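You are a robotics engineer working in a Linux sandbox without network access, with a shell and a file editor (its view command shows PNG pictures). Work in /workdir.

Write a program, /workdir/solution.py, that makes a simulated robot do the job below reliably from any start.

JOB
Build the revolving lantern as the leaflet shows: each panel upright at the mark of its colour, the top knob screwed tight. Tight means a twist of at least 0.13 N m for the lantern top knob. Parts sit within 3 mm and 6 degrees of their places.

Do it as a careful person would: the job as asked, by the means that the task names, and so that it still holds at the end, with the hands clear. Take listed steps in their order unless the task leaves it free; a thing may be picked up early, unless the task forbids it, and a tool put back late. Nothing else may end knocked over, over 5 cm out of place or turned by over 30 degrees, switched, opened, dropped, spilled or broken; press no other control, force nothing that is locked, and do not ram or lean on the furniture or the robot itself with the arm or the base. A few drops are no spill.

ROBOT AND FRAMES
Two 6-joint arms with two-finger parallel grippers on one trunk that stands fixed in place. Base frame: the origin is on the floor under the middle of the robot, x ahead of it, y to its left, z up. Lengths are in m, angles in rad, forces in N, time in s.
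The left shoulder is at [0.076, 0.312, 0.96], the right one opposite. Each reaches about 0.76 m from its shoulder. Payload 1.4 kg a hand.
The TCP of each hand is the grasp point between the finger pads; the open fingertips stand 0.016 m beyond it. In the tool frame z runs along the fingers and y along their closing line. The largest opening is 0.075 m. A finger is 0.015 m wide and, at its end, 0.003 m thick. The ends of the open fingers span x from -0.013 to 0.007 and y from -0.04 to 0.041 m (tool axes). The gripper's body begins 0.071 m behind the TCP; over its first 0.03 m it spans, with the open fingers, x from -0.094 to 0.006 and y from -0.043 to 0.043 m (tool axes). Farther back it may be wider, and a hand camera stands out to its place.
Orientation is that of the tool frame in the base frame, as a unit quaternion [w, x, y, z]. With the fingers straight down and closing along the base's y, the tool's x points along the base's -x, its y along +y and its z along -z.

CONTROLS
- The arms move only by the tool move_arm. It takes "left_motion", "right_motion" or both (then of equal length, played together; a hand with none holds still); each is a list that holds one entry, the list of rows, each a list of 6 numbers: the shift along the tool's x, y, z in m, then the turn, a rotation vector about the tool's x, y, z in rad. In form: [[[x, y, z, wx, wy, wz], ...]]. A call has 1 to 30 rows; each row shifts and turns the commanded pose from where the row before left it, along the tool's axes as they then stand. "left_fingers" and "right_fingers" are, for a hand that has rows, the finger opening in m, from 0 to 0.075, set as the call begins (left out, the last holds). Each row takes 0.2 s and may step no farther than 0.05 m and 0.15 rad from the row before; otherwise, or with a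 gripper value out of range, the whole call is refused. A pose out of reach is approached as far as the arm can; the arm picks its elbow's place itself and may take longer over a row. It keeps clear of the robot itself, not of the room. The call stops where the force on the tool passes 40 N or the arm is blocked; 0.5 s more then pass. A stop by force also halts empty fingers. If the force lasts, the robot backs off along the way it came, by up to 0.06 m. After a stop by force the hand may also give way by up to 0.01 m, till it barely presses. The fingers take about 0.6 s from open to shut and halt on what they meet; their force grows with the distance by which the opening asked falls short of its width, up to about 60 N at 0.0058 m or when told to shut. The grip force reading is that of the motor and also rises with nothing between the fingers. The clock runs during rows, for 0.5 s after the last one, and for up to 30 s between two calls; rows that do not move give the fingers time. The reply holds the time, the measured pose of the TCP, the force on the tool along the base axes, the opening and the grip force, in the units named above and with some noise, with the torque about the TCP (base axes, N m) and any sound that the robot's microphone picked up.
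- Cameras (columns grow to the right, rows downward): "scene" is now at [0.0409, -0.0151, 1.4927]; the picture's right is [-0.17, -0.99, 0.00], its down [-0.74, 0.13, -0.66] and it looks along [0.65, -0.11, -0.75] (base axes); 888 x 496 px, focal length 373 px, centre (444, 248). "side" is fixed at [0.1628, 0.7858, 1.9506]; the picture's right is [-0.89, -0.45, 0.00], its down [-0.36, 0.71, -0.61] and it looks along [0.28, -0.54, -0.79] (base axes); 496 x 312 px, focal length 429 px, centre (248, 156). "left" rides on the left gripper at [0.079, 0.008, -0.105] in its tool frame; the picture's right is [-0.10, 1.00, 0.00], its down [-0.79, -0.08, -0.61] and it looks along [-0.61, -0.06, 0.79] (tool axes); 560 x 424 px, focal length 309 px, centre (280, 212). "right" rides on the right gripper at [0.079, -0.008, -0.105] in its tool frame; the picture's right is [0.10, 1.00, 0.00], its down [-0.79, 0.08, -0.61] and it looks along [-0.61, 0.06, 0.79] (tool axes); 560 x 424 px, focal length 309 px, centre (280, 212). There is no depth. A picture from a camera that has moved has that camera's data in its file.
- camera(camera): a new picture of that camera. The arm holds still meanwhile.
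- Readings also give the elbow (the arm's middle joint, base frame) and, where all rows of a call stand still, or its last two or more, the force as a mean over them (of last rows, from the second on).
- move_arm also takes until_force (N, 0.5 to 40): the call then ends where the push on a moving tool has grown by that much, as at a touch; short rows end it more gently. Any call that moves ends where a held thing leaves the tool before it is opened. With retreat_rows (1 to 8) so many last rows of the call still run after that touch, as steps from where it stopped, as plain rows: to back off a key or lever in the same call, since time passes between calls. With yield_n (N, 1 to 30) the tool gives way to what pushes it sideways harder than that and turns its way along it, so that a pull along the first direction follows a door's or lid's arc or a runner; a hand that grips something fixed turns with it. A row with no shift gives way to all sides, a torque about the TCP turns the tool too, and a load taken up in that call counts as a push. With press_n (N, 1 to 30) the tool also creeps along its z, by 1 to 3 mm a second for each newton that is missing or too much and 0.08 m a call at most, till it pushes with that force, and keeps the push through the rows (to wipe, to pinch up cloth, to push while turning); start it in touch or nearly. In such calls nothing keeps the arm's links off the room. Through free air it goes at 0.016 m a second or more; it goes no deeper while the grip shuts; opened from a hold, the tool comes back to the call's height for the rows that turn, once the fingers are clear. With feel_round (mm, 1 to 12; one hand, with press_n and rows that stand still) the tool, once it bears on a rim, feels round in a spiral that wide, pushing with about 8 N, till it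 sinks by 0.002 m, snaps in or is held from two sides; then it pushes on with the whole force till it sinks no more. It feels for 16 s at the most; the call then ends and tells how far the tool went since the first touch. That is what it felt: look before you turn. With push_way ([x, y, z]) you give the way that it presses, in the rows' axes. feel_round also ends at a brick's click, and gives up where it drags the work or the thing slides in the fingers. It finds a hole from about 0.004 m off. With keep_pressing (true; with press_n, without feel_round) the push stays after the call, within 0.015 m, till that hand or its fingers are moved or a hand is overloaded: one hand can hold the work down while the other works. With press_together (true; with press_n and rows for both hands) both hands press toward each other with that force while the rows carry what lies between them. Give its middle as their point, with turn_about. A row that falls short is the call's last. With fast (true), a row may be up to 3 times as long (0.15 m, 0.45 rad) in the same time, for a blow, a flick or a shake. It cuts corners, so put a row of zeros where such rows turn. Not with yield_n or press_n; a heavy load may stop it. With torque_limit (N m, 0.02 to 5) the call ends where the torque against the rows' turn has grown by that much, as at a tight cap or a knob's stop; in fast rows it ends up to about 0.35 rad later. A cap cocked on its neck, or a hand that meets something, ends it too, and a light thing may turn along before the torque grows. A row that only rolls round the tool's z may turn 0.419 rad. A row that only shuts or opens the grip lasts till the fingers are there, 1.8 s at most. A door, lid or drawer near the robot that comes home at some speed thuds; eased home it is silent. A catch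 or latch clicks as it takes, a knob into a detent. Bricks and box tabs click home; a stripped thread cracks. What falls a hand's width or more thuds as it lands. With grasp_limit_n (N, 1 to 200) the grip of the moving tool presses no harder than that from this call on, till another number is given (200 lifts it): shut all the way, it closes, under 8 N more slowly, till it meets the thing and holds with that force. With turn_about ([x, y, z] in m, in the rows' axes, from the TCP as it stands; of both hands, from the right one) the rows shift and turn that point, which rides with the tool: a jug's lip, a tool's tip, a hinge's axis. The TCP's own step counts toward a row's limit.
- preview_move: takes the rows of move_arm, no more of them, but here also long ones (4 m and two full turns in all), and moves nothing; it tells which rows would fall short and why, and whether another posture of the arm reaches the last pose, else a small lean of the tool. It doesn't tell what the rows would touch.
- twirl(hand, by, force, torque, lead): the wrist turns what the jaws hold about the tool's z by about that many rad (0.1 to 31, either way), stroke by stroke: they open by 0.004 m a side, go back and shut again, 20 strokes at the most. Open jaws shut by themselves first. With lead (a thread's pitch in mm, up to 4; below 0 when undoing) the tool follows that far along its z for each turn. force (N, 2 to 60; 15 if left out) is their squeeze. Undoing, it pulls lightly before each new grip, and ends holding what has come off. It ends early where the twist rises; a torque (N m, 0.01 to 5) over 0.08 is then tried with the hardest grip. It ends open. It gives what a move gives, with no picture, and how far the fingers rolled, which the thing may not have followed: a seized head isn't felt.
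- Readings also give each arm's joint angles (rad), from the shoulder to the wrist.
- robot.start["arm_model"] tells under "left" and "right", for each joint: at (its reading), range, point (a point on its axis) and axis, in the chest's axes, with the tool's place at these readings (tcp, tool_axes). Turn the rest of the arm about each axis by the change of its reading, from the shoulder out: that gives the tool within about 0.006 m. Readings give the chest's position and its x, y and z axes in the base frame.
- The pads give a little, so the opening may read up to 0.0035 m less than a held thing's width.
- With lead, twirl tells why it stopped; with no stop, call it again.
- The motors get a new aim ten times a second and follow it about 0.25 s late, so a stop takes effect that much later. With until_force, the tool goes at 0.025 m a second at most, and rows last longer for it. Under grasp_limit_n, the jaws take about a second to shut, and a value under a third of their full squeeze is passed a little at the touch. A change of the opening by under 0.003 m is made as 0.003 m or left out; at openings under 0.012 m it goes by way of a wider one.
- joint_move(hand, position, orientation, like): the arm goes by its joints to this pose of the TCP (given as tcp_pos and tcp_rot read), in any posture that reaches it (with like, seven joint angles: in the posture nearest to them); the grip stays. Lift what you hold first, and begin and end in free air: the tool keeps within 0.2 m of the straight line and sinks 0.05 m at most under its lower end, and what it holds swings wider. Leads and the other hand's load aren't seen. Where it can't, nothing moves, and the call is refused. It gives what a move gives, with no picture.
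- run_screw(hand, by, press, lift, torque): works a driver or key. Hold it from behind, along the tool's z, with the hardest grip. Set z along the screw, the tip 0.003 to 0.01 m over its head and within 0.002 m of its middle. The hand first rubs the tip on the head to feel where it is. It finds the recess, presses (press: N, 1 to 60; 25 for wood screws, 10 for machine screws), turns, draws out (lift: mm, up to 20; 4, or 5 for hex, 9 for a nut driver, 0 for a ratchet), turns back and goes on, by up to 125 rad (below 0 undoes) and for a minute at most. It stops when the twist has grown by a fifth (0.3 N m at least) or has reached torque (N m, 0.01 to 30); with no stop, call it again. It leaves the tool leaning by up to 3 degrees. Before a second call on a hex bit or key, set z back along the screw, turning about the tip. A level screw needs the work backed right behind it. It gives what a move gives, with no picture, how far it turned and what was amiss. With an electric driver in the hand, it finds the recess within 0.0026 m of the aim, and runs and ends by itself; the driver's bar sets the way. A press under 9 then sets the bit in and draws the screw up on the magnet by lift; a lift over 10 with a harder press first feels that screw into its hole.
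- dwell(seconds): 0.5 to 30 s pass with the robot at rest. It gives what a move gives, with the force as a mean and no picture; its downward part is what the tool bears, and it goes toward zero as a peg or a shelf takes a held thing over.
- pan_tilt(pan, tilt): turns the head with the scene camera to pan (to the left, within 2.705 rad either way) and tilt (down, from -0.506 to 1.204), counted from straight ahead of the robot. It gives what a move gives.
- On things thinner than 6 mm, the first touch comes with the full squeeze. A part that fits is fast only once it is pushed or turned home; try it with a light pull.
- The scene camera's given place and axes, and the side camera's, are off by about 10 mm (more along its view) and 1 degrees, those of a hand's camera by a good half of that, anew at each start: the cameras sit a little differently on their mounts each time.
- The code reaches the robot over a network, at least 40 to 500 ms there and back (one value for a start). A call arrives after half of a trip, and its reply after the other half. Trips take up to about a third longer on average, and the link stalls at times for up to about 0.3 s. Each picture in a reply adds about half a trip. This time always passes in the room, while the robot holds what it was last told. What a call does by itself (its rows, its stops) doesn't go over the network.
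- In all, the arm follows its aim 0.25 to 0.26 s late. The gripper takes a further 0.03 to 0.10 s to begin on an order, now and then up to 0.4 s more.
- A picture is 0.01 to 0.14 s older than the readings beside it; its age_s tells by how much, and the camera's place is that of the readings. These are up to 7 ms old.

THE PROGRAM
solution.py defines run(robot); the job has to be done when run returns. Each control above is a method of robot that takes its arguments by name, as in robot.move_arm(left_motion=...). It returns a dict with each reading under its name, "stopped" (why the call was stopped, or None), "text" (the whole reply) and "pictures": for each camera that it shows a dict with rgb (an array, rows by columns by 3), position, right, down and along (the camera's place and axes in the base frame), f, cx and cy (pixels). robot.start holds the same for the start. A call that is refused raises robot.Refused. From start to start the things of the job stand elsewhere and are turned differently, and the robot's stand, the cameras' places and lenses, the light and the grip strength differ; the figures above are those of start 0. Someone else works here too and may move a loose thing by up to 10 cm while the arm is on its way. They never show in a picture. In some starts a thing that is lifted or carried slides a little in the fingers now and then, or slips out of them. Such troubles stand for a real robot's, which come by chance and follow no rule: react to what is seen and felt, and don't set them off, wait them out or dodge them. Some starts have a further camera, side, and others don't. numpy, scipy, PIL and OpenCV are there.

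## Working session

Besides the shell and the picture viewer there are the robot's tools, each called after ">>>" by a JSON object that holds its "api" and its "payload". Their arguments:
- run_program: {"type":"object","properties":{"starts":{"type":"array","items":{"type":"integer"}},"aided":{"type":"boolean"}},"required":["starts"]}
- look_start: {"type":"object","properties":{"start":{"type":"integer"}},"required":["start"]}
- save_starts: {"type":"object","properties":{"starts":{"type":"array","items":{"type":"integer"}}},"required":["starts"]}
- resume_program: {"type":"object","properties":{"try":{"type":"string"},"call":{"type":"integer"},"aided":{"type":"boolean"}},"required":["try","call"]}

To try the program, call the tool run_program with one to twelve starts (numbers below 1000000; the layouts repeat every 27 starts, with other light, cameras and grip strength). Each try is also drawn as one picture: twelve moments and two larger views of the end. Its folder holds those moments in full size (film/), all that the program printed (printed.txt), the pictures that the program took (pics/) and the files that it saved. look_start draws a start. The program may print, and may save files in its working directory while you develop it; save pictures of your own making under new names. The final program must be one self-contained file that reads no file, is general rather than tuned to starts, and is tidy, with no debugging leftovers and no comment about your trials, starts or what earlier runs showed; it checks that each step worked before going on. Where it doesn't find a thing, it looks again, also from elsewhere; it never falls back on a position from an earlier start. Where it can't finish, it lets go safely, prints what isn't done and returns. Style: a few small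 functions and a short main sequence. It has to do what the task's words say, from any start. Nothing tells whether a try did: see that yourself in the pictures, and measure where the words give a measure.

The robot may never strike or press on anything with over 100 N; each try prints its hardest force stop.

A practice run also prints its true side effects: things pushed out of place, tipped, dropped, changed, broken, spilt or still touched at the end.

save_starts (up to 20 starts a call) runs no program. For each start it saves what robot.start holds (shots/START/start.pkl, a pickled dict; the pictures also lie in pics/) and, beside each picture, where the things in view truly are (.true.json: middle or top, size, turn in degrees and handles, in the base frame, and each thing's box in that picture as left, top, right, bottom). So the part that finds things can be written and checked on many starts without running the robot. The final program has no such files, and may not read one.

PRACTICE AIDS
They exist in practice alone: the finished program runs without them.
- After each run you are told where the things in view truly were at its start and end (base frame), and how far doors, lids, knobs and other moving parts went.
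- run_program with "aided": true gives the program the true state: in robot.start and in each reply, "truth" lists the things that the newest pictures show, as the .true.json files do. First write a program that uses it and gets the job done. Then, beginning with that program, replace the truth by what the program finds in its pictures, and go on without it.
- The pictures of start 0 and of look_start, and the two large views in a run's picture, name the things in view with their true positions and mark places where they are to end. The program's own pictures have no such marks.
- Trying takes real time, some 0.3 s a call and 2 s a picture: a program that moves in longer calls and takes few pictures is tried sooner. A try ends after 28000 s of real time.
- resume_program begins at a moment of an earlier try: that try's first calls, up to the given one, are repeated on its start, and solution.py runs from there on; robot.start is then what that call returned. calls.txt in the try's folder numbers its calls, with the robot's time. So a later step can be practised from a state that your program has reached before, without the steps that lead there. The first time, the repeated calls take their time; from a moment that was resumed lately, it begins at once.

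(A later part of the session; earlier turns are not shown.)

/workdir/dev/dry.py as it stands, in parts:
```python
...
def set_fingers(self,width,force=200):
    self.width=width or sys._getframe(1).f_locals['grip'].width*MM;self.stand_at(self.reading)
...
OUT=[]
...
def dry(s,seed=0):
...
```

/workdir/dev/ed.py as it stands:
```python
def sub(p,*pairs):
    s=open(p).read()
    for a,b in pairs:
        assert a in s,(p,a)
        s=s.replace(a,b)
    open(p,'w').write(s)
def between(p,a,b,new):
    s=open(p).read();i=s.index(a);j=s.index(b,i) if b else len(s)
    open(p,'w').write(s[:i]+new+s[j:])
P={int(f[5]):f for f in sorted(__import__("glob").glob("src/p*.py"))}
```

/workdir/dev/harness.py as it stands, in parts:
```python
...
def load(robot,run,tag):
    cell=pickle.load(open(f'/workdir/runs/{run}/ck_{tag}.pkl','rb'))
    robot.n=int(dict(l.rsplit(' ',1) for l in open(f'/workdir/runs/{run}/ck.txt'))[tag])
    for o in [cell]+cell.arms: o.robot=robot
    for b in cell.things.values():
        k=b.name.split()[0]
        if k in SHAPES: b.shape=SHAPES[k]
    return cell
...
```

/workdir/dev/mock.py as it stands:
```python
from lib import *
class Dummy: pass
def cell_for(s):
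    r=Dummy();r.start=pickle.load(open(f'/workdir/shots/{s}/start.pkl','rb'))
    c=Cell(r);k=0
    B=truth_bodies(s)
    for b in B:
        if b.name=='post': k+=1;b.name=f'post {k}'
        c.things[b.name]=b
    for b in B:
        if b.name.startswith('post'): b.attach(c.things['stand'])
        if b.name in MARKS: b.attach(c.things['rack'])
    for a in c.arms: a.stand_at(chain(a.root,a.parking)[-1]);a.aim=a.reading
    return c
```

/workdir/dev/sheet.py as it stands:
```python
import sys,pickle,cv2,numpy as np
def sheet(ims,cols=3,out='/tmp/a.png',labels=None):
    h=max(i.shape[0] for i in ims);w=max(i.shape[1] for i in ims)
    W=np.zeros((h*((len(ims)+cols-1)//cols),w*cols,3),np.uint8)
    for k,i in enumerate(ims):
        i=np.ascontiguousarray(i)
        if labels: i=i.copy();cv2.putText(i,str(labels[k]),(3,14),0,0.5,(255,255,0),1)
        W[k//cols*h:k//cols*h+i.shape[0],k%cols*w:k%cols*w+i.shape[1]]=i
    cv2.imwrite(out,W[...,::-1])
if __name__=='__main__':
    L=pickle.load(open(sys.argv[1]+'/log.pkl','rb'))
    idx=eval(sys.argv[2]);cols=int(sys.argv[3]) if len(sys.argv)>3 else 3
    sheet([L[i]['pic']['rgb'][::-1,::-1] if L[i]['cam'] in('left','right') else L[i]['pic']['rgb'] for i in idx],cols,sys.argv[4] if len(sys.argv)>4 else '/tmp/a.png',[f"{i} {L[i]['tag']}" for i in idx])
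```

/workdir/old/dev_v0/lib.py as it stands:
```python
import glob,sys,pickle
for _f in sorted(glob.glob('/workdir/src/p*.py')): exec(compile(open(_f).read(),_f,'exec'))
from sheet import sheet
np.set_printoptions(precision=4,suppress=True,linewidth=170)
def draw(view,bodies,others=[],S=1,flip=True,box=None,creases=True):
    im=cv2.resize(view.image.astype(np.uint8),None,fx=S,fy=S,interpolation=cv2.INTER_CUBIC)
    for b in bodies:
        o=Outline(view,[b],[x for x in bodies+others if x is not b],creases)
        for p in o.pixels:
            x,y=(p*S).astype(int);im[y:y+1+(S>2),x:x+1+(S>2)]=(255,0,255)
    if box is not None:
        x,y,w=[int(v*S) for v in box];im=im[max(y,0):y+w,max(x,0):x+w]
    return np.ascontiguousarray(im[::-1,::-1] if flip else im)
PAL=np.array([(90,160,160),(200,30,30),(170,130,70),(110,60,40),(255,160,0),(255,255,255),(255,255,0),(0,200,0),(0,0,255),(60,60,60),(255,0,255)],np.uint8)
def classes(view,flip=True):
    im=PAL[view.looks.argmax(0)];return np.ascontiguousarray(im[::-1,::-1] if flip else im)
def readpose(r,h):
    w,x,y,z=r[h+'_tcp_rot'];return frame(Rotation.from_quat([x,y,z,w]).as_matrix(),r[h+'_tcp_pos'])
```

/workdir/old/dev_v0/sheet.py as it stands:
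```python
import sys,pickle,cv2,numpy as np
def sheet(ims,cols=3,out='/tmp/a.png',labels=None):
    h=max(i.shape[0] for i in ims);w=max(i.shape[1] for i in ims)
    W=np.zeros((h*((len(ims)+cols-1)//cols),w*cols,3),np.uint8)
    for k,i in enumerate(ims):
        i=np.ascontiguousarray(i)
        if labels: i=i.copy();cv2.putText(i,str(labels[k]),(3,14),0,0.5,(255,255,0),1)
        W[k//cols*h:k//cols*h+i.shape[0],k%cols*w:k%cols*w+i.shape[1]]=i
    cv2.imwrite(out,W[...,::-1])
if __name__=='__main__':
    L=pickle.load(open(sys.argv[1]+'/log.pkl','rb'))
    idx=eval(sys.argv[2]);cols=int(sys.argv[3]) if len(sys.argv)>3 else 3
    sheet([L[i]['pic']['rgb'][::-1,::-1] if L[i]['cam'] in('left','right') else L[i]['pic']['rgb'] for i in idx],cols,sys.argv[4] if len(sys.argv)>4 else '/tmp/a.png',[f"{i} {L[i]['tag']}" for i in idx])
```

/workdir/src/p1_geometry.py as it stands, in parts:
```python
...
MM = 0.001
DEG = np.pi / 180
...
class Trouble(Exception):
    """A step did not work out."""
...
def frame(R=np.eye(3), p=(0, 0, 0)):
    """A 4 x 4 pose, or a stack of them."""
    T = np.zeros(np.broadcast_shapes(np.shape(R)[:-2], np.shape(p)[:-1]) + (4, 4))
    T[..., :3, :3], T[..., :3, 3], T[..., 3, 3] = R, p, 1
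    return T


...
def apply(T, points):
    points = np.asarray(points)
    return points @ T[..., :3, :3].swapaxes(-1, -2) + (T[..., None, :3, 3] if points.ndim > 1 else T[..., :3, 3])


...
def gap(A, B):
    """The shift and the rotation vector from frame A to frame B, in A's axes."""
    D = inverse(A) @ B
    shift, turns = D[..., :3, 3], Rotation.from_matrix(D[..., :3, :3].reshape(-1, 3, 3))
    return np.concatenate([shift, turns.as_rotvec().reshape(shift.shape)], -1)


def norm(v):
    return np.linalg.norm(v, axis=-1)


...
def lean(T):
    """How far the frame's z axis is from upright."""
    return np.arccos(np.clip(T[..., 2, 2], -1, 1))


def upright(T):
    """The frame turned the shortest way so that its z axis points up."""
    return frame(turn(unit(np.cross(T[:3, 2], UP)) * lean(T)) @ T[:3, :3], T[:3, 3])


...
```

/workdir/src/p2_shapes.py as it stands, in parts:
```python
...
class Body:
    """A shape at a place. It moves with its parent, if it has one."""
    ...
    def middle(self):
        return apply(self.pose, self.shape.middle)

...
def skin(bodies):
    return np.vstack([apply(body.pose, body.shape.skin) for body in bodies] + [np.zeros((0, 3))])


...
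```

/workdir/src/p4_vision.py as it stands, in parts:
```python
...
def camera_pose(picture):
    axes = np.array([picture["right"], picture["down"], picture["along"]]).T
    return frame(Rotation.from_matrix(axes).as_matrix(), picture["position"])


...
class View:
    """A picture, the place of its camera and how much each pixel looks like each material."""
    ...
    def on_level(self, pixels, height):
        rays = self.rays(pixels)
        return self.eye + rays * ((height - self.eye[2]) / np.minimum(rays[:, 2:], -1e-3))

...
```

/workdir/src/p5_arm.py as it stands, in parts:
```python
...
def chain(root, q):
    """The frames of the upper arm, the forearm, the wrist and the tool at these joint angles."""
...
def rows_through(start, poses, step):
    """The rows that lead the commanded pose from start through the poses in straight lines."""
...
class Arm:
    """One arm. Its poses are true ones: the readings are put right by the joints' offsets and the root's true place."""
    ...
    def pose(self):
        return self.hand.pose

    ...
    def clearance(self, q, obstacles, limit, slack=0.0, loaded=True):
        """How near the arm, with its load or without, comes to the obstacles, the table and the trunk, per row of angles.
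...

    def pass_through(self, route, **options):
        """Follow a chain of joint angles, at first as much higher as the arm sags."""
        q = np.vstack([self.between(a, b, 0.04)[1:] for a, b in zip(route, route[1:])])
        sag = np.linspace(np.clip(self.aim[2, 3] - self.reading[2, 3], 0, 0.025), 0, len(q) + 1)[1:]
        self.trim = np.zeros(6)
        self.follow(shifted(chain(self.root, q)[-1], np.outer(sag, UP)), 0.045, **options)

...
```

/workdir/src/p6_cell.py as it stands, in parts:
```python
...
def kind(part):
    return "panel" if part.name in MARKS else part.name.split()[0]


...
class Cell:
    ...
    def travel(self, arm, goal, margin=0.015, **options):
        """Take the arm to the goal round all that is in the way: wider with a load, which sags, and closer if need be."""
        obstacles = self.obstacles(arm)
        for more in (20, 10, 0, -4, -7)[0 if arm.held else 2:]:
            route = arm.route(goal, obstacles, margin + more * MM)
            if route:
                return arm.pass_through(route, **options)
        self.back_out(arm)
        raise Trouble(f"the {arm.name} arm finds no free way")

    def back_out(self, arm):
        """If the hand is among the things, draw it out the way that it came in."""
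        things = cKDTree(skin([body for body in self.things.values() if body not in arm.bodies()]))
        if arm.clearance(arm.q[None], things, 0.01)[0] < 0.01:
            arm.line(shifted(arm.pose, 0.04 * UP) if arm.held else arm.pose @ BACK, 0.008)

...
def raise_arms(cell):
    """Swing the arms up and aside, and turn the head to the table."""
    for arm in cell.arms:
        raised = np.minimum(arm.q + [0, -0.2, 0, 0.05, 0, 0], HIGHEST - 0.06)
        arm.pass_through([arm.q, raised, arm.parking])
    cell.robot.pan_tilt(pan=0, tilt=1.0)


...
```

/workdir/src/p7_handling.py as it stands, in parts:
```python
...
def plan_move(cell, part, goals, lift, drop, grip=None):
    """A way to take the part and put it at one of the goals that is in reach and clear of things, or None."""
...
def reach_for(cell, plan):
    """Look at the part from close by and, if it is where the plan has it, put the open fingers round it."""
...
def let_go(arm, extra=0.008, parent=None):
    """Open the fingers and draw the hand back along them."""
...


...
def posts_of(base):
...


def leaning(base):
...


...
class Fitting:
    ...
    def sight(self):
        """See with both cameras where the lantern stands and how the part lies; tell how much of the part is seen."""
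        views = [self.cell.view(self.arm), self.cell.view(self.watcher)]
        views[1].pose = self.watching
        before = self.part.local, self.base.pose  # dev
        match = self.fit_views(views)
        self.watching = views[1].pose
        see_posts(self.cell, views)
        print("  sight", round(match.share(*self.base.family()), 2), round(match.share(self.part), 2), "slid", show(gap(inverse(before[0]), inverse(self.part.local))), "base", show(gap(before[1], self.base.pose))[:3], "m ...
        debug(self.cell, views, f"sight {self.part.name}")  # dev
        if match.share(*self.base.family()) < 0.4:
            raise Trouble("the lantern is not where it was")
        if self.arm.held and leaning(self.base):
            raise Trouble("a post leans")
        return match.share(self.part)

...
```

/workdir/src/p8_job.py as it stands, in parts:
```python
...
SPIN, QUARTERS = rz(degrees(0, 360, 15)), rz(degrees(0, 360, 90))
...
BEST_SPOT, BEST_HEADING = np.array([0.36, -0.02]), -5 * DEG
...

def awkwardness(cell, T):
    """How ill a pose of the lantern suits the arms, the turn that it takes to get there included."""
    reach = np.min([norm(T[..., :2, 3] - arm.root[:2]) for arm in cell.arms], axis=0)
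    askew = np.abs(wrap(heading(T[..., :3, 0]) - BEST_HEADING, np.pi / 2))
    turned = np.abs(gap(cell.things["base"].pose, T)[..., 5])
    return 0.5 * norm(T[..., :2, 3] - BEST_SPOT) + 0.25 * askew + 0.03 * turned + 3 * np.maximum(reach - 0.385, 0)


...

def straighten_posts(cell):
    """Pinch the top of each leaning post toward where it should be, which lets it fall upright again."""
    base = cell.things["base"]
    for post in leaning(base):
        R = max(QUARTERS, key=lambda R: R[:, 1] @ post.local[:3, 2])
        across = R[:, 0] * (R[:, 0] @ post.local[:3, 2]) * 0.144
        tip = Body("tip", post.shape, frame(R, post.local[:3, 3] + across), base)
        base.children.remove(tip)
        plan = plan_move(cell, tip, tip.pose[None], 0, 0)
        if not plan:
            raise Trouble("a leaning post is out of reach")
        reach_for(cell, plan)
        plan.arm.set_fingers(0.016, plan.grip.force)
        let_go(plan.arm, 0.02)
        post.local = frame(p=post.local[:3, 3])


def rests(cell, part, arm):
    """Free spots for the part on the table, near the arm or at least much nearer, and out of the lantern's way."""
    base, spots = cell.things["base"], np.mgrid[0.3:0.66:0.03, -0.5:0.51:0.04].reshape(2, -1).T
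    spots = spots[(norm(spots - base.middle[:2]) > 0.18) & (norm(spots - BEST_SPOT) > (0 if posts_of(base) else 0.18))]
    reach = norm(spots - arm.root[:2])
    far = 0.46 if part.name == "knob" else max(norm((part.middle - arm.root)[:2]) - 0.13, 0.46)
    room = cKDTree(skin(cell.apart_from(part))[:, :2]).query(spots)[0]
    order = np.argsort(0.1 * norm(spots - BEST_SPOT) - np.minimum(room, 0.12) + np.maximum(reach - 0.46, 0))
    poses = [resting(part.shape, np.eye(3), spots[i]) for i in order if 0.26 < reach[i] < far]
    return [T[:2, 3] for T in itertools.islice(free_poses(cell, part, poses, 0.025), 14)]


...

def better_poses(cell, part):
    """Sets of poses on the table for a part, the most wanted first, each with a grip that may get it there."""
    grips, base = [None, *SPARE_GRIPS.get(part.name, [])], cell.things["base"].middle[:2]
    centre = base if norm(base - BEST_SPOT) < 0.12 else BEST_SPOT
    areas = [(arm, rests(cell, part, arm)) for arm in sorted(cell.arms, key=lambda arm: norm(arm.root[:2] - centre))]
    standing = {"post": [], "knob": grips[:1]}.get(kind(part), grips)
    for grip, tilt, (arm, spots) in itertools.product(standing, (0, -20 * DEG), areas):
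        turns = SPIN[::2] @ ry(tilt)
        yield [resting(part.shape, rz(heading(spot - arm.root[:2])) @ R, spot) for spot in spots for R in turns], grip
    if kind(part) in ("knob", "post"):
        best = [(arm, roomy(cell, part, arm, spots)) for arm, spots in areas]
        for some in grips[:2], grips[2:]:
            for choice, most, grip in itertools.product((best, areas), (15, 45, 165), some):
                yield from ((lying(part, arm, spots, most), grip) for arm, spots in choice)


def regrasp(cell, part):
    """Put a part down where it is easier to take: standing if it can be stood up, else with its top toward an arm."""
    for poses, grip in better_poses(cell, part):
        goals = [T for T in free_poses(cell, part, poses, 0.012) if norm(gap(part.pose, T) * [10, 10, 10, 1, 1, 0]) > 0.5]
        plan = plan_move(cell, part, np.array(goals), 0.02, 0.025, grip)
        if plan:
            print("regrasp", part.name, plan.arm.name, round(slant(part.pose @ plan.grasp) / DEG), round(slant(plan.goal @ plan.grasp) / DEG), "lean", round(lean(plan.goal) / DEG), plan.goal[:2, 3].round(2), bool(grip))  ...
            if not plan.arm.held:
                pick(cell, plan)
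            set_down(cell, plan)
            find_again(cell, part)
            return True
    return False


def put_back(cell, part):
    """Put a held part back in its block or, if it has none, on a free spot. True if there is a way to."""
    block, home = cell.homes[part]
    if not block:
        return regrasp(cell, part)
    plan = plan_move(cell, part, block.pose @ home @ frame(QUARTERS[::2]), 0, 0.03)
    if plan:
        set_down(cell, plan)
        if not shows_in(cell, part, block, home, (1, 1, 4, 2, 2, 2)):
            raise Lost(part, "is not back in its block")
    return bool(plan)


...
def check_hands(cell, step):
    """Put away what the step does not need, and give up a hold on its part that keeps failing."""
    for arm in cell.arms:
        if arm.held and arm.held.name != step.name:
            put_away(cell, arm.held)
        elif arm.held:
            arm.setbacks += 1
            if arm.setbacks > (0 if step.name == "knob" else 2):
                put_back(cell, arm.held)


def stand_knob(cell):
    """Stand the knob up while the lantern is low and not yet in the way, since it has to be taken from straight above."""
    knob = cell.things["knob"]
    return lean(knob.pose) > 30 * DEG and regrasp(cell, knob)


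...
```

View /tmp/b.jpg

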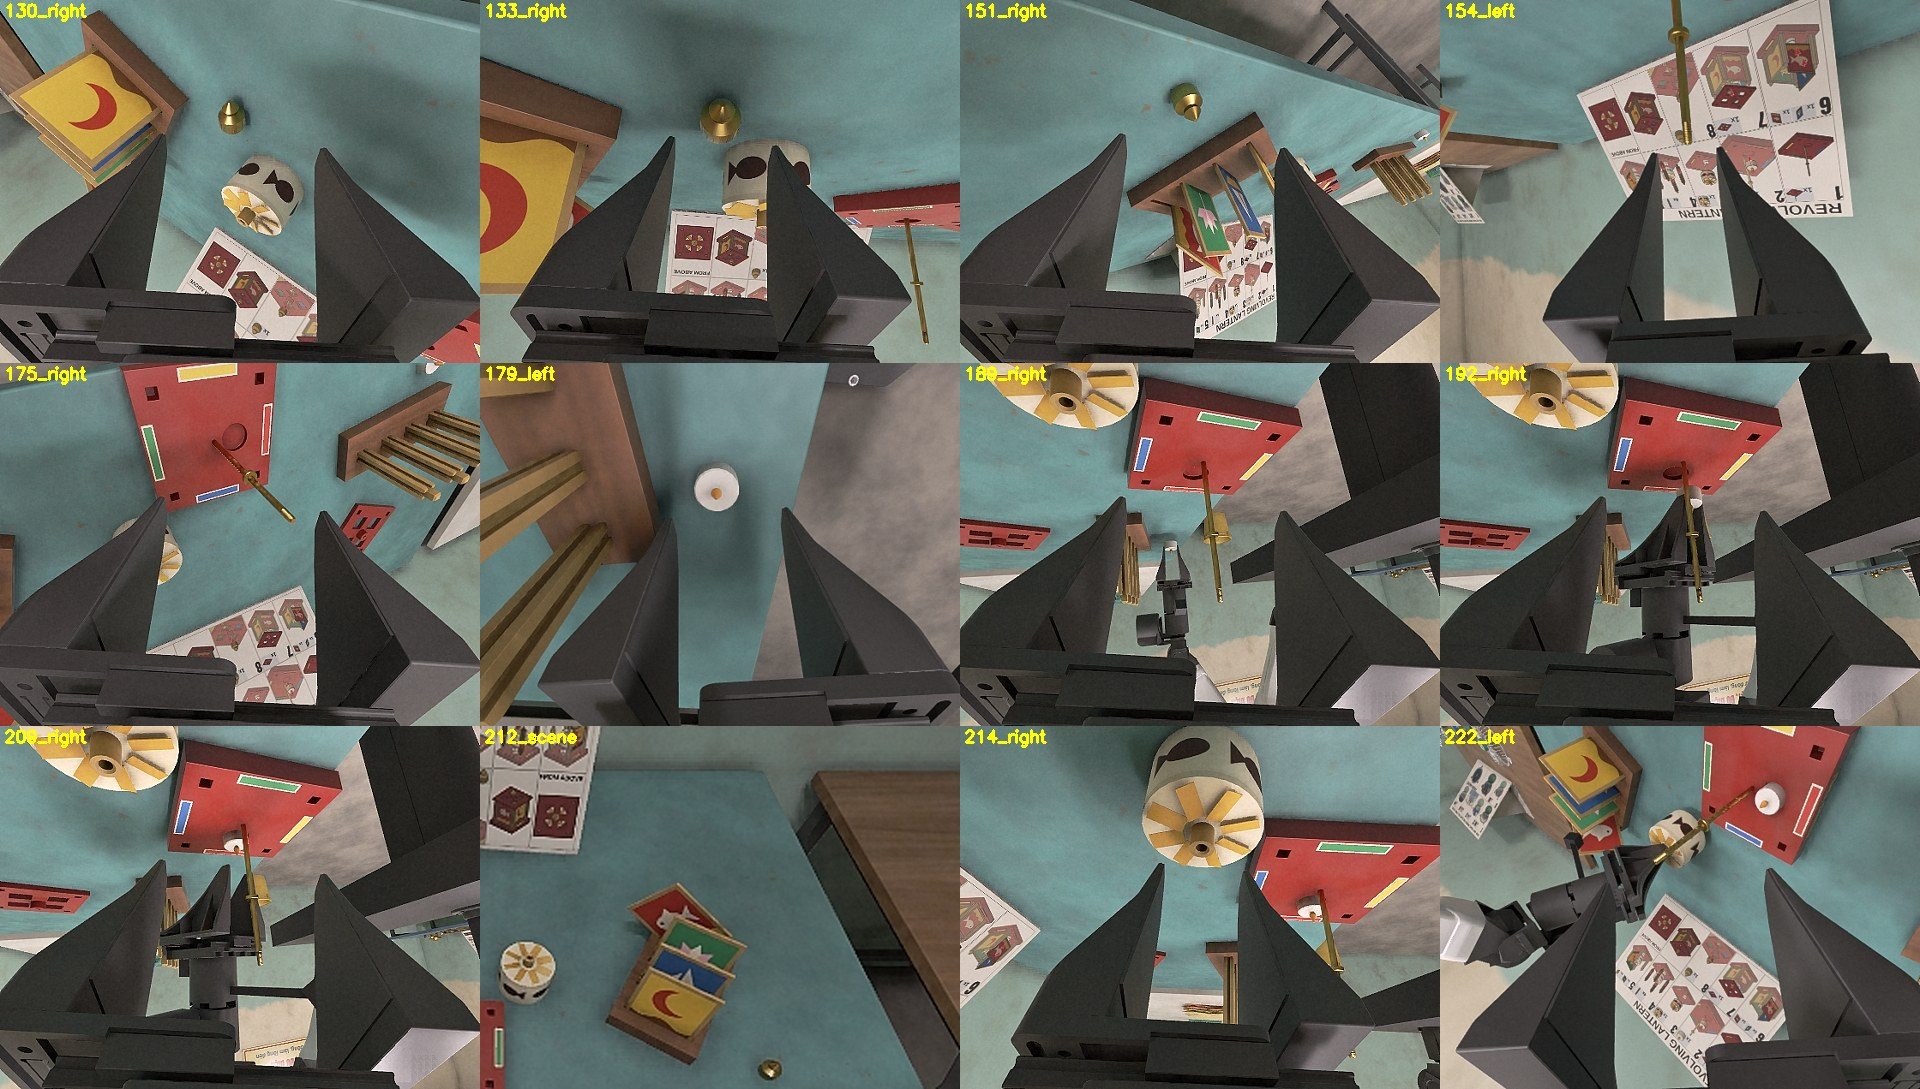

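View /tmp/a.jpg

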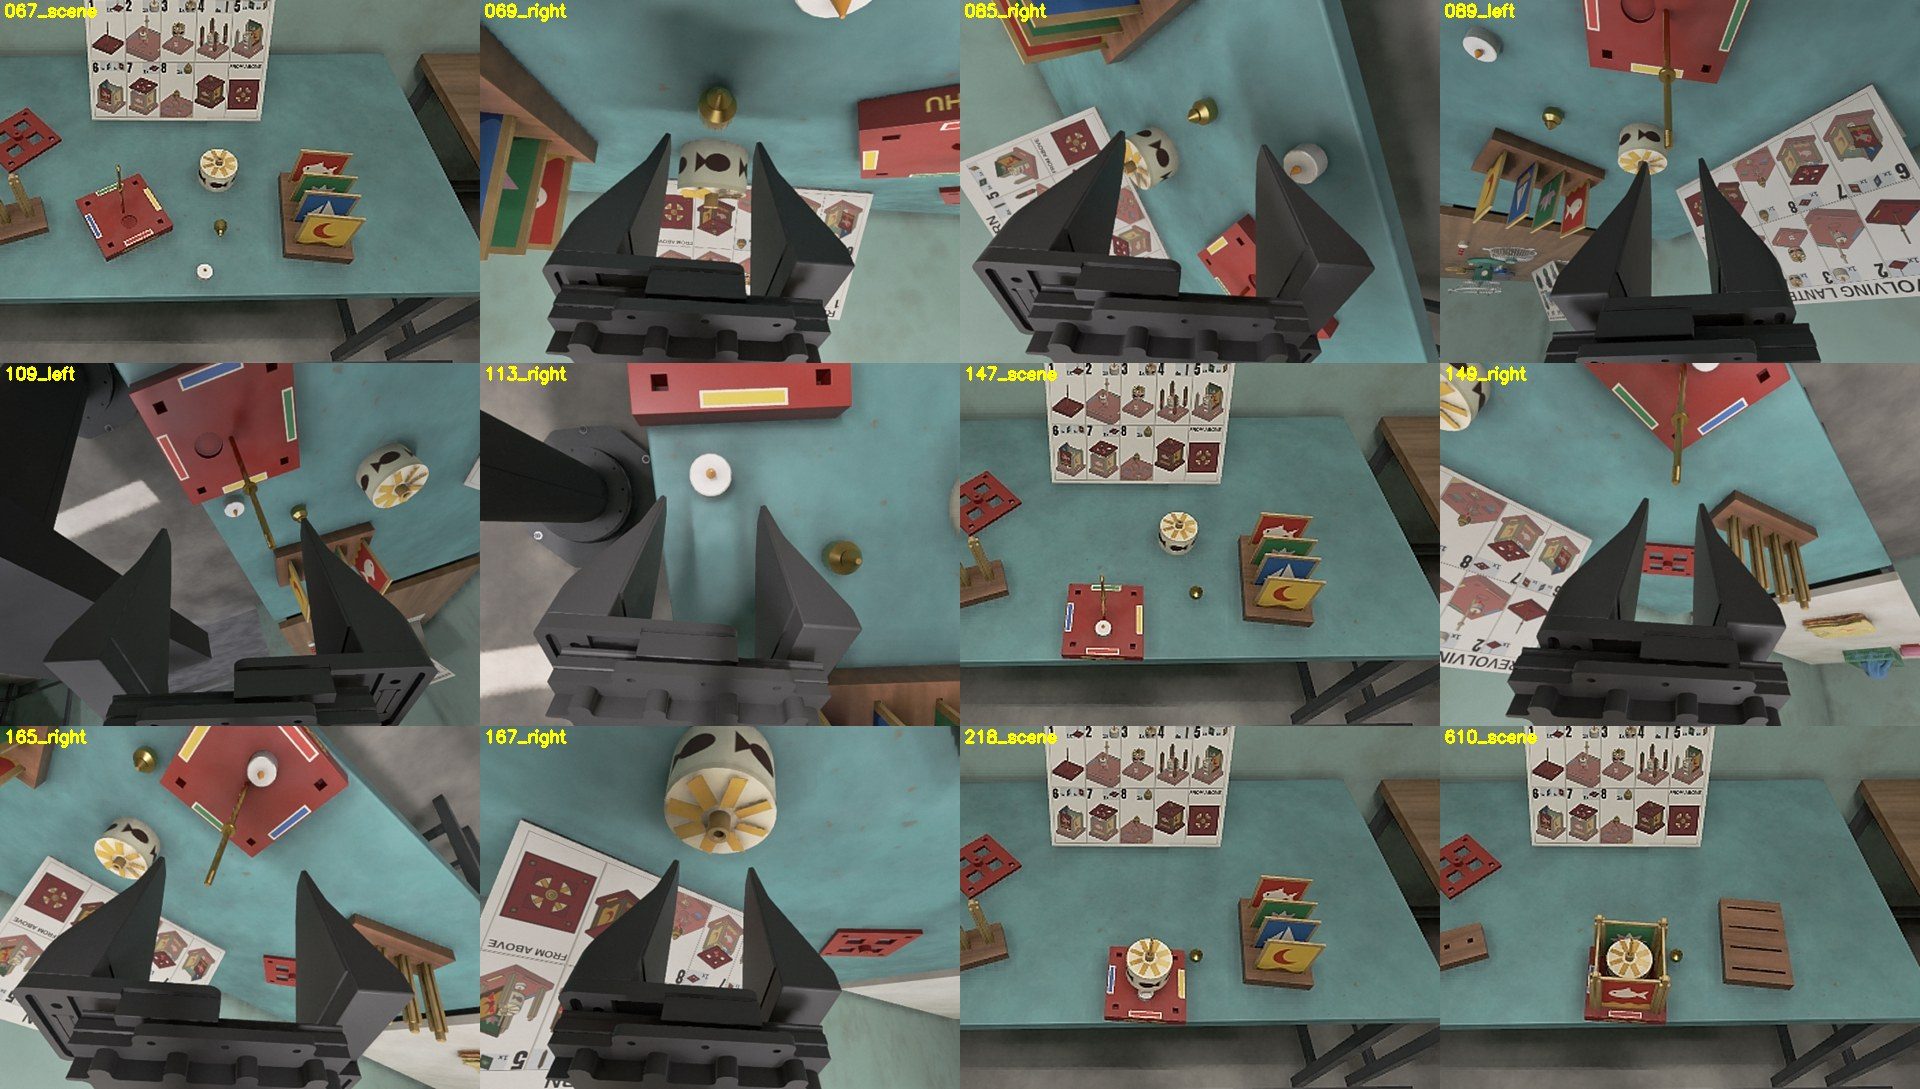

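```bash
cd /workdir/dev; cat lib.py | head -40; cat > _v.py <<'E'
from dry import *
import json,glob
def view(d,n,tint=None):
    f=glob.glob(f'/workdir/runs/{d}/pics/{n}_*.png')[0];j=json.load(open(f[:-4]+'.json'));j['rgb']=cv2.imread(f)[...,::-1]
    return View(j,camera_pose(j),tint)
if __name__=='__main__':
  d='040_start173'
  for n,px in ('083',(277,126)),('098',(262,135)),('101',(266,128)),('103',(225,35)),('111',(278,142)),('128',(270,140)),('133',(280,140)):
    v=view(d,n);R=v.pose[:3,:3];x=R@(0.10,-0.79,-0.61);z=R@(0,-0.61,0.79);tcp=v.eye-0.079*x+0.105*z
    print(n,'knob',v.on_level(np.array([px]),0.753)[0].round(3),'target',(tcp+0.06*z).round(3),'z',z.round(2),'x',x.round(2))
E
python3 _v.py
```

```text
import glob,sys,pickle,json,time
def debug(*a): pass
def show(d): return (d*np.repeat([1e3,1/DEG],3)).round(1)
for _f in sorted(glob.glob('/workdir/src/p*.py')): exec(compile(open(_f).read(),_f,'exec'))
from sheet import sheet
np.set_printoptions(precision=4,suppress=True,linewidth=170)
def draw(view,bodies,others=[],S=1,flip=True,box=None,creases=True):
    im=cv2.resize(view.image.astype(np.uint8),None,fx=S,fy=S,interpolation=cv2.INTER_CUBIC)
    for b in bodies:
        o=Outline(view,[b],[x for x in bodies+others if x is not b],creases)
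        for p in o.pixels:
            x,y=(p*S).astype(int);im[y:y+2,x:x+2]=(255,0,255)
    if box is not None:
        x,y,w=[int(v*S) for v in box];im=im[max(y,0):y+w,max(x,0):x+w]
    return np.ascontiguousarray(im[::-1,::-1] if flip else im)
PAL=np.array([(90,160,160),(200,30,30),(170,130,70),(110,60,40),(255,160,0),(255,255,255),(255,255,0),(0,200,0),(0,0,255),(60,60,60),(255,0,255)],np.uint8)
def classes(view,flip=True):
    im=PAL[view.looks.argmax(0)];return np.ascontiguousarray(im[::-1,::-1] if flip else im)
NAMES={'lantern base':'base','battery tea light':'light','paper fish drum':'drum','grooved post':'post','carp panel':'red','moon panel':'yellow','lotus panel':'green','boat panel':'blue','lantern roof':'roof','lantern top knob':'knob','slotted block':'rack','post block':'stand'}
def truth_bodies(s):
    T={}
    for f in glob.glob(f'/workdir/shots/{s%27}/pics/*.true.json')+glob.glob(f'/workdir/shots/{s%27+27}/pics/*.true.json'):
        for t in json.load(open(f))['things']: T[(t['name'],tuple(t['centre']))]=t
    out=[]
    for (n,c),t in sorted(T.items()):
        R=rz(t['yaw']*DEG);n=NAMES[n]
        if n=='knob': R=R@ry(-np.pi/2)
        out.append(Body(n,SHAPES[n],frame(R,np.array(c)-R@SHAPES[n].middle)))
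    return out
def truth(*a): pass
083 knob [ 0.716 -0.111  0.753] target [ 0.713 -0.119  0.767] z [ 0.69  0.38 -0.61] x [-0.54 -0.3  -0.79]
098 knob [ 0.459 -0.51   0.753] target [ 0.39  -0.534  0.81 ] z [ 0.53  0.1  -0.84] x [-0.64 -0.61 -0.48]
101 knob [ 0.462 -0.495  0.753] target [ 0.319 -0.391  0.884] z [ 0.36 -0.65 -0.66] x [-0.9  -0.43 -0.07]
103 knob [ 0.453 -0.499  0.753] target [ 0.498 -0.511  0.813] z [ 0.16  0.02 -0.98] x [-0.71  0.71 -0.1 ]
111 knob [ 0.452 -0.507  0.753] target [ 0.448 -0.513  0.755] z [ 0.27 -0.26 -0.93] x [-0.64  0.67 -0.38]
128 knob [ 0.425 -0.21   0.753] target [ 0.359 -0.205  0.804] z [ 0.5  -0.11 -0.86] x [-0.87 -0.03 -0.5 ]
133 knob [ 0.422 -0.215  0.753] target [ 0.421 -0.222  0.758] z [ 0.6 -0.  -0.8] x [-0.8   0.03 -0.6 ]
```

```bash
cd /workdir; python3 - <<'E'
import sys;sys.path.insert(0,'dev')
from ed import *
between(P[5],'    def pass_through','        sag = ','''    def paced(self, a, b, obstacles):
        """Joint angles from a to b, a row apart: the closer the nearer things are, since at speed the arm strays."""
        q = self.between(a, b, 0.01)
        rows = np.cumsum(0.01 / np.clip(self.clearance(q, obstacles, 0.045) - 0.005, 0.012, 0.04))
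        shares = np.interp(np.linspace(rows[0], rows[-1], int(rows[-1]) + 2), rows, np.linspace(0, 1, len(q)))
        return a + np.outer(shares, b - a)

    def pass_through(self, route, obstacles, **options):
        """Follow a chain of joint angles, pausing at its corners, at first as much higher as the arm sags."""
        q = np.vstack([self.paced(a, b, obstacles) for a, b in zip(route, route[1:])])[1:]
''')
between(P[6],'        """Take the arm to the goal round','        self.back_out(arm)\n        raise','''        """Take the arm to the goal round all that is in the way: widely if it can, and a little closer if need be."""
        obstacles = self.obstacles(arm)
        wide = [room for room in (0.033, 0.023) if room > margin + 4 * MM]
        for room in *wide, margin, margin - 4 * MM, margin - 7 * MM:
            route = arm.route(goal, obstacles, room)
            if route:
                return arm.pass_through(route, obstacles, **options)
''')
sub(P[6],('arm.pass_through([arm.q, raised, arm.parking])','arm.pass_through([arm.q, raised, arm.parking], cell.obstacles(arm))'))
sub(P[7],('if self.arm.held and leaning(self.base):','if self.arm.held and kind(self.part) in ("panel", "roof") and leaning(self.base):'))
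between(P[8],'def straighten_posts','def rests','''def pinch_upright(cell, post):
    """Pinch the top of a leaning post toward where it should be, which lets it fall upright again."""
    R = max(QUARTERS, key=lambda R: R[:, 1] @ post.local[:3, 2])
    across = R[:, 0] * (R[:, 0] @ post.local[:3, 2]) * 0.144
    tip = Body("tip", post.shape, frame(R, post.local[:3, 3] + across), post.parent)
    post.parent.children.remove(tip)
    plan = plan_move(cell, tip, tip.pose[None], 0, 0)
    if not plan:
        raise Trouble("a leaning post is out of reach")
    reach_for(cell, plan)
    plan.arm.set_fingers(0.016, plan.grip.force)
    let_go(plan.arm, 0.02)


def straighten_posts(cell):
    """Set the leaning posts upright. Whether one still leans, the next look at the lantern tells."""
    for post in leaning(cell.things["base"]):
        try:
            pinch_upright(cell, post)
        finally:
            post.local = frame(p=post.local[:3, 3])


''')
sub(P[8],
('''def rests(cell, part, arm):
    """Free spots for the part on the table, near the arm or at least much nearer, and out of the lantern's way."""''',
'''def rests(cell, part, arm, least):
    """Spots with so much room round them, near the arm or at least much nearer, and out of the lantern's way."""'''),
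('for i in order if 0.26 < reach[i] < far]','for i in order if 0.26 < reach[i] < far and room[i] > least]'),
('''def better_poses(cell, part):
    """Sets of poses on the table for a part, the most wanted first, each with a grip that may get it there."""''',
'''def better_poses(cell, part, room):
    """Sets of poses for a part on spots with so much room, the most wanted first, each with a grip to try."""'''),
('areas = [(arm, rests(cell, part, arm)) for arm in sorted(cell.arms, key=lambda arm: norm(arm.root[:2] - centre))]',
 'arms = sorted(cell.arms, key=lambda arm: norm(arm.root[:2] - centre))\n    areas = [(arm, rests(cell, part, arm, room)) for arm in arms]'),
('for some in grips[:2], grips[2:]:','for some in grips[:2], [] if room else grips[2:]:'),
('for poses, grip in better_poses(cell, part):','for poses, grip in itertools.chain(better_poses(cell, part, 0.06), better_poses(cell, part, 0)):'),
('''    """Put a held part back in its block or, if it has none, on a free spot. True if there is a way to."""
    block, home = cell.homes[part]
    if not block:
        return regrasp(cell, part)
''','''    """Put a held panel back in its slot, and any other part on a free spot. True if there is a way to."""
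    if kind(part) != "panel":
        return regrasp(cell, part)
    block, home = cell.homes[part]
'''),
('(0 if step.name == "knob" else 2)','(0 if step.name == "knob" else 4)'),
('''    """Stand the knob up while the lantern is low and not yet in the way, since it has to be taken from straight above."""
    knob = cell.things["knob"]
    return lean(knob.pose) > 30 * DEG and regrasp(cell, knob)
''','''    """Stand the knob up, away from the lantern, while that is low; in the end it has to be taken from above."""
    knob = cell.things["knob"]
    crowded = not knob.parent and crowding(cell, cell.things["base"].pose) > 0
    return (lean(knob.pose) > 30 * DEG or crowded) and regrasp(cell, knob)
'''),
('''def awkwardness(cell, T):
    """How ill a pose of the lantern suits the arms, the turn that it takes to get there included."""
''','''def crowding(cell, T):
    """By how much the lantern at this pose is too near the knob for a hand to get at that."""
    return np.maximum(0.16 - norm(T[..., :2, 3] - cell.things["knob"].middle[:2]), 0)


def awkwardness(cell, T):
    """How ill a pose of the lantern suits the arms, the turn that it takes to get there included."""
    base = cell.things["base"]
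'''),
('''    turned = np.abs(gap(cell.things["base"].pose, T)[..., 5])
    return 0.5 * norm(T[..., :2, 3] - BEST_SPOT) + 0.25 * askew + 0.03 * turned + 3 * np.maximum(reach - 0.385, 0)
''','''    turned = np.abs(gap(base.pose, T)[..., 5])
    cramped = 3 * np.maximum(reach - 0.385, 0) + (5 * crowding(cell, T) if posts_of(base) else 0)
    return 0.5 * norm(T[..., :2, 3] - BEST_SPOT) + 0.25 * askew + 0.03 * turned + cramped
'''))
E
cd dev; cat _g.py; cat > _u.py <<'E'
from dry import *
import dry as D
_r=Arm.route;LOG=[];ROWS=[0,0,0]
def route(self,goal,ob,margin):
    t=time.time();r=_r(self,goal,ob,margin);ROWS[2]+=time.time()-t
    if not r: LOG.append(f"{self.held and self.held.name}:{margin*1e3:.0f}X/{time.time()-t:.0f}s")
    if r: ROWS[0]+=len(rows_through(self.pose,chain(self.root,np.vstack([self.between(a,b,0.04)[1:] for a,b in zip(r,r[1:])]))[-1],0.045))
    return r
Arm.route=route
_f=Arm.follow
def follow(self,poses,step=.03,**k):
    if step==0.045: ROWS[1]+=len(rows_through(self.pose,poses,step))
    _f(self,poses,step,**k)
Arm.follow=follow
_s=lib.set_down
def set_down(c,plan):
    OUT.append('@%s %.0f'%(plan.goal[:2,3].round(2),1e3*cKDTree(skin([b for b in c.things.values() if b is not plan.part])[:,:2]).query(apply(plan.goal,plan.part.shape.middle)[:2])[0]));_s(c,plan)
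lib.set_down=set_down
for s in eval(sys.argv[1]): LOG.clear();ROWS[:]=0,0,0;print(dry(s));print('   ',*LOG,'rows old/new, route cpu',np.round(ROWS),flush=True)
E
export OMP_NUM_THREADS=1; (timeout 280 python3 _u.py '[11,19,3]' > /tmp/u1.txt 2>&1 &) ; timeout 280 python3 _u.py '[0,16,9]' > /tmp/u2.txt 2>&1; cat /tmp/u1.txt /tmp/u2.txt
```

```text
import dry,lib
from mock import *
def one(s):
    c=cell_for(s);c.robot.Refused=KeyError;c.homes={b:(b.parent,b.local) for b in c.things.values()}
    p=c.robot.start['pictures']['scene'];c.table_edge=find_table_edge(View(p,camera_pose(p)));out=[];t=time.time()
    def pick(c,plan):
        T=plan.part.pose@plan.grasp
        out.append(f"{plan.arm.name[0]} tip{(apply(inverse(plan.grasp),0.033*UP)*1e3)[::2].round(0)} d{plan.grip.depth} sk{np.arcsin(abs(plan.grasp[2,1]))/DEG:.0f} sl{slant(T)/DEG:.0f} t{T[2,1]/DEG:.0f} l{plan.arm.leeway(stations(T,0.02)).min():.2f}/{plan.arm.leeway(stations(plan.goal@plan.grasp,0.02)).min():.2f}")
        dry._pick(c,plan)
    lib.pick=pick
    try: repeat(4,stand_knob,c)
    except Trouble as e: out.append(str(e))
    return f"{s} "+' | '.join(out)+f" -> {lean(c.things['knob'].pose)/DEG:.0f} {time.time()-t:.0f}s"
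if __name__=='__main__':
    from multiprocessing import Pool
    with Pool(2) as p:
        for r in p.imap(one,eval(sys.argv[1])): print(r,flush=True)
11 edge 0.29: re-knob*; @[ 0.4  -0.51] 75; re-knob; @[ 0.39 -0.21] 82; shift[  6  19 -50]; at [ 0.37 -0.07] -5; re-knob; @[ 0.33 -0.26] 105; at [ 0.37 -0.07] -5; arc 31 |  | 86s
    rows old/new, route cpu [1382. 1485.   52.]
19 edge 0.20: re-knob; @[ 0.33 -0.43] 145; shift[-14 -25   6]; at [ 0.34 -0.04] -5; at [ 0.34 -0.04] -5; arc 31 |  | 100s
    rows old/new, route cpu [1374. 1500.   59.]
0 edge 0.31: re-knob; @[ 0.42 -0.47] 67; shift[ -5  -9 -33]; at [0.38 0.06] -5; shift[15  1  0]; tilt red 3; at [ 0.38 -0.09] -5; arc 31 |  | 84s
    rows old/new, route cpu [1369. 1470.   49.]
16 edge 0.37: re-knob*; @[ 0.46 -0.51] 181; re-knob; @[ 0.42 -0.43] 100; shift[  9 -11 -21]; at [ 0.45 -0.06] -5; tilt red 7; at [ 0.45 -0.06] -5; arc 6 | green=0.02 | 74s
    rows old/new, route cpu [1311. 1411.   39.]
```

```bash
cd /workdir && ls && ls src && wc -l src/* && md5sum solution.py && cat dev/build.py
```

```text
dev
old
pics
runs
shots
solution.py
src
start0
p1_geometry.py
p2_shapes.py
p3_parts.py
p4_vision.py
p5_arm.py
p6_cell.py
p7_handling.py
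p8_job.py
p9_main.py
   117 src/p1_geometry.py
   149 src/p2_shapes.py
    71 src/p3_parts.py
   317 src/p4_vision.py
   241 src/p5_arm.py
   410 src/p6_cell.py
   403 src/p7_handling.py
   323 src/p8_job.py
   130 src/p9_main.py
  2161 total
79773758f6a7d13fda5382bc6b2b4530  solution.py
"""python3 dev/build.py [dev]: write solution.py from src/; with dev, a frozen copy that prints and saves what it sees"""
import glob,sys,re
dev=len(sys.argv)>1
head='''"""Build the revolving lantern.

The program finds the kit by fitting models of its parts to the pictures, and calibrates the arms by the lantern's base.
One hand then fits part after part in the leaflet's order while the other hand's camera watches, and at last the knob
is screwed down till it is seen to be home and felt to be tight.
"""
'''
parts=[''.join(l for l in open(f) if dev or not l.rstrip().endswith('# dev')).strip('\n') for f in sorted(glob.glob('/workdir/src/p*.py'))]
s=head+'\n\n\n'.join(parts)+'\n'
if dev: s+=open('/workdir/dev/tail.py').read()
compile(s,'solution.py','exec');open('/workdir/solution.py','w').write(s);print(len(s.split('\n')),'lines, longest',max(map(len,s.split('\n'))))
```

```bash
cd /workdir && cat /tmp/u1.txt /tmp/u2.txt 2>/dev/null | tail -40; ps aux | grep python | head; nproc
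```

```text
11 edge 0.29: re-knob*; @[ 0.4  -0.51] 75; re-knob; @[ 0.39 -0.21] 82; shift[  6  19 -50]; at [ 0.37 -0.07] -5; re-knob; @[ 0.33 -0.26] 105; at [ 0.37 -0.07] -5; arc 31 |  | 86s
    rows old/new, route cpu [1382. 1485.   52.]
19 edge 0.20: re-knob; @[ 0.33 -0.43] 145; shift[-14 -25   6]; at [ 0.34 -0.04] -5; at [ 0.34 -0.04] -5; arc 31 |  | 100s
    rows old/new, route cpu [1374. 1500.   59.]
0 edge 0.31: re-knob; @[ 0.42 -0.47] 67; shift[ -5  -9 -33]; at [0.38 0.06] -5; shift[15  1  0]; tilt red 3; at [ 0.38 -0.09] -5; arc 31 |  | 84s
    rows old/new, route cpu [1369. 1470.   49.]
16 edge 0.37: re-knob*; @[ 0.46 -0.51] 181; re-knob; @[ 0.42 -0.43] 100; shift[  9 -11 -21]; at [ 0.45 -0.06] -5; tilt red 7; at [ 0.45 -0.06] -5; arc 6 | green=0.02 | 74s
    rows old/new, route cpu [1311. 1411.   39.]
agent    15296  0.0  0.0   4320  2692 ?        S    03:17   0:00 grep python
2
```

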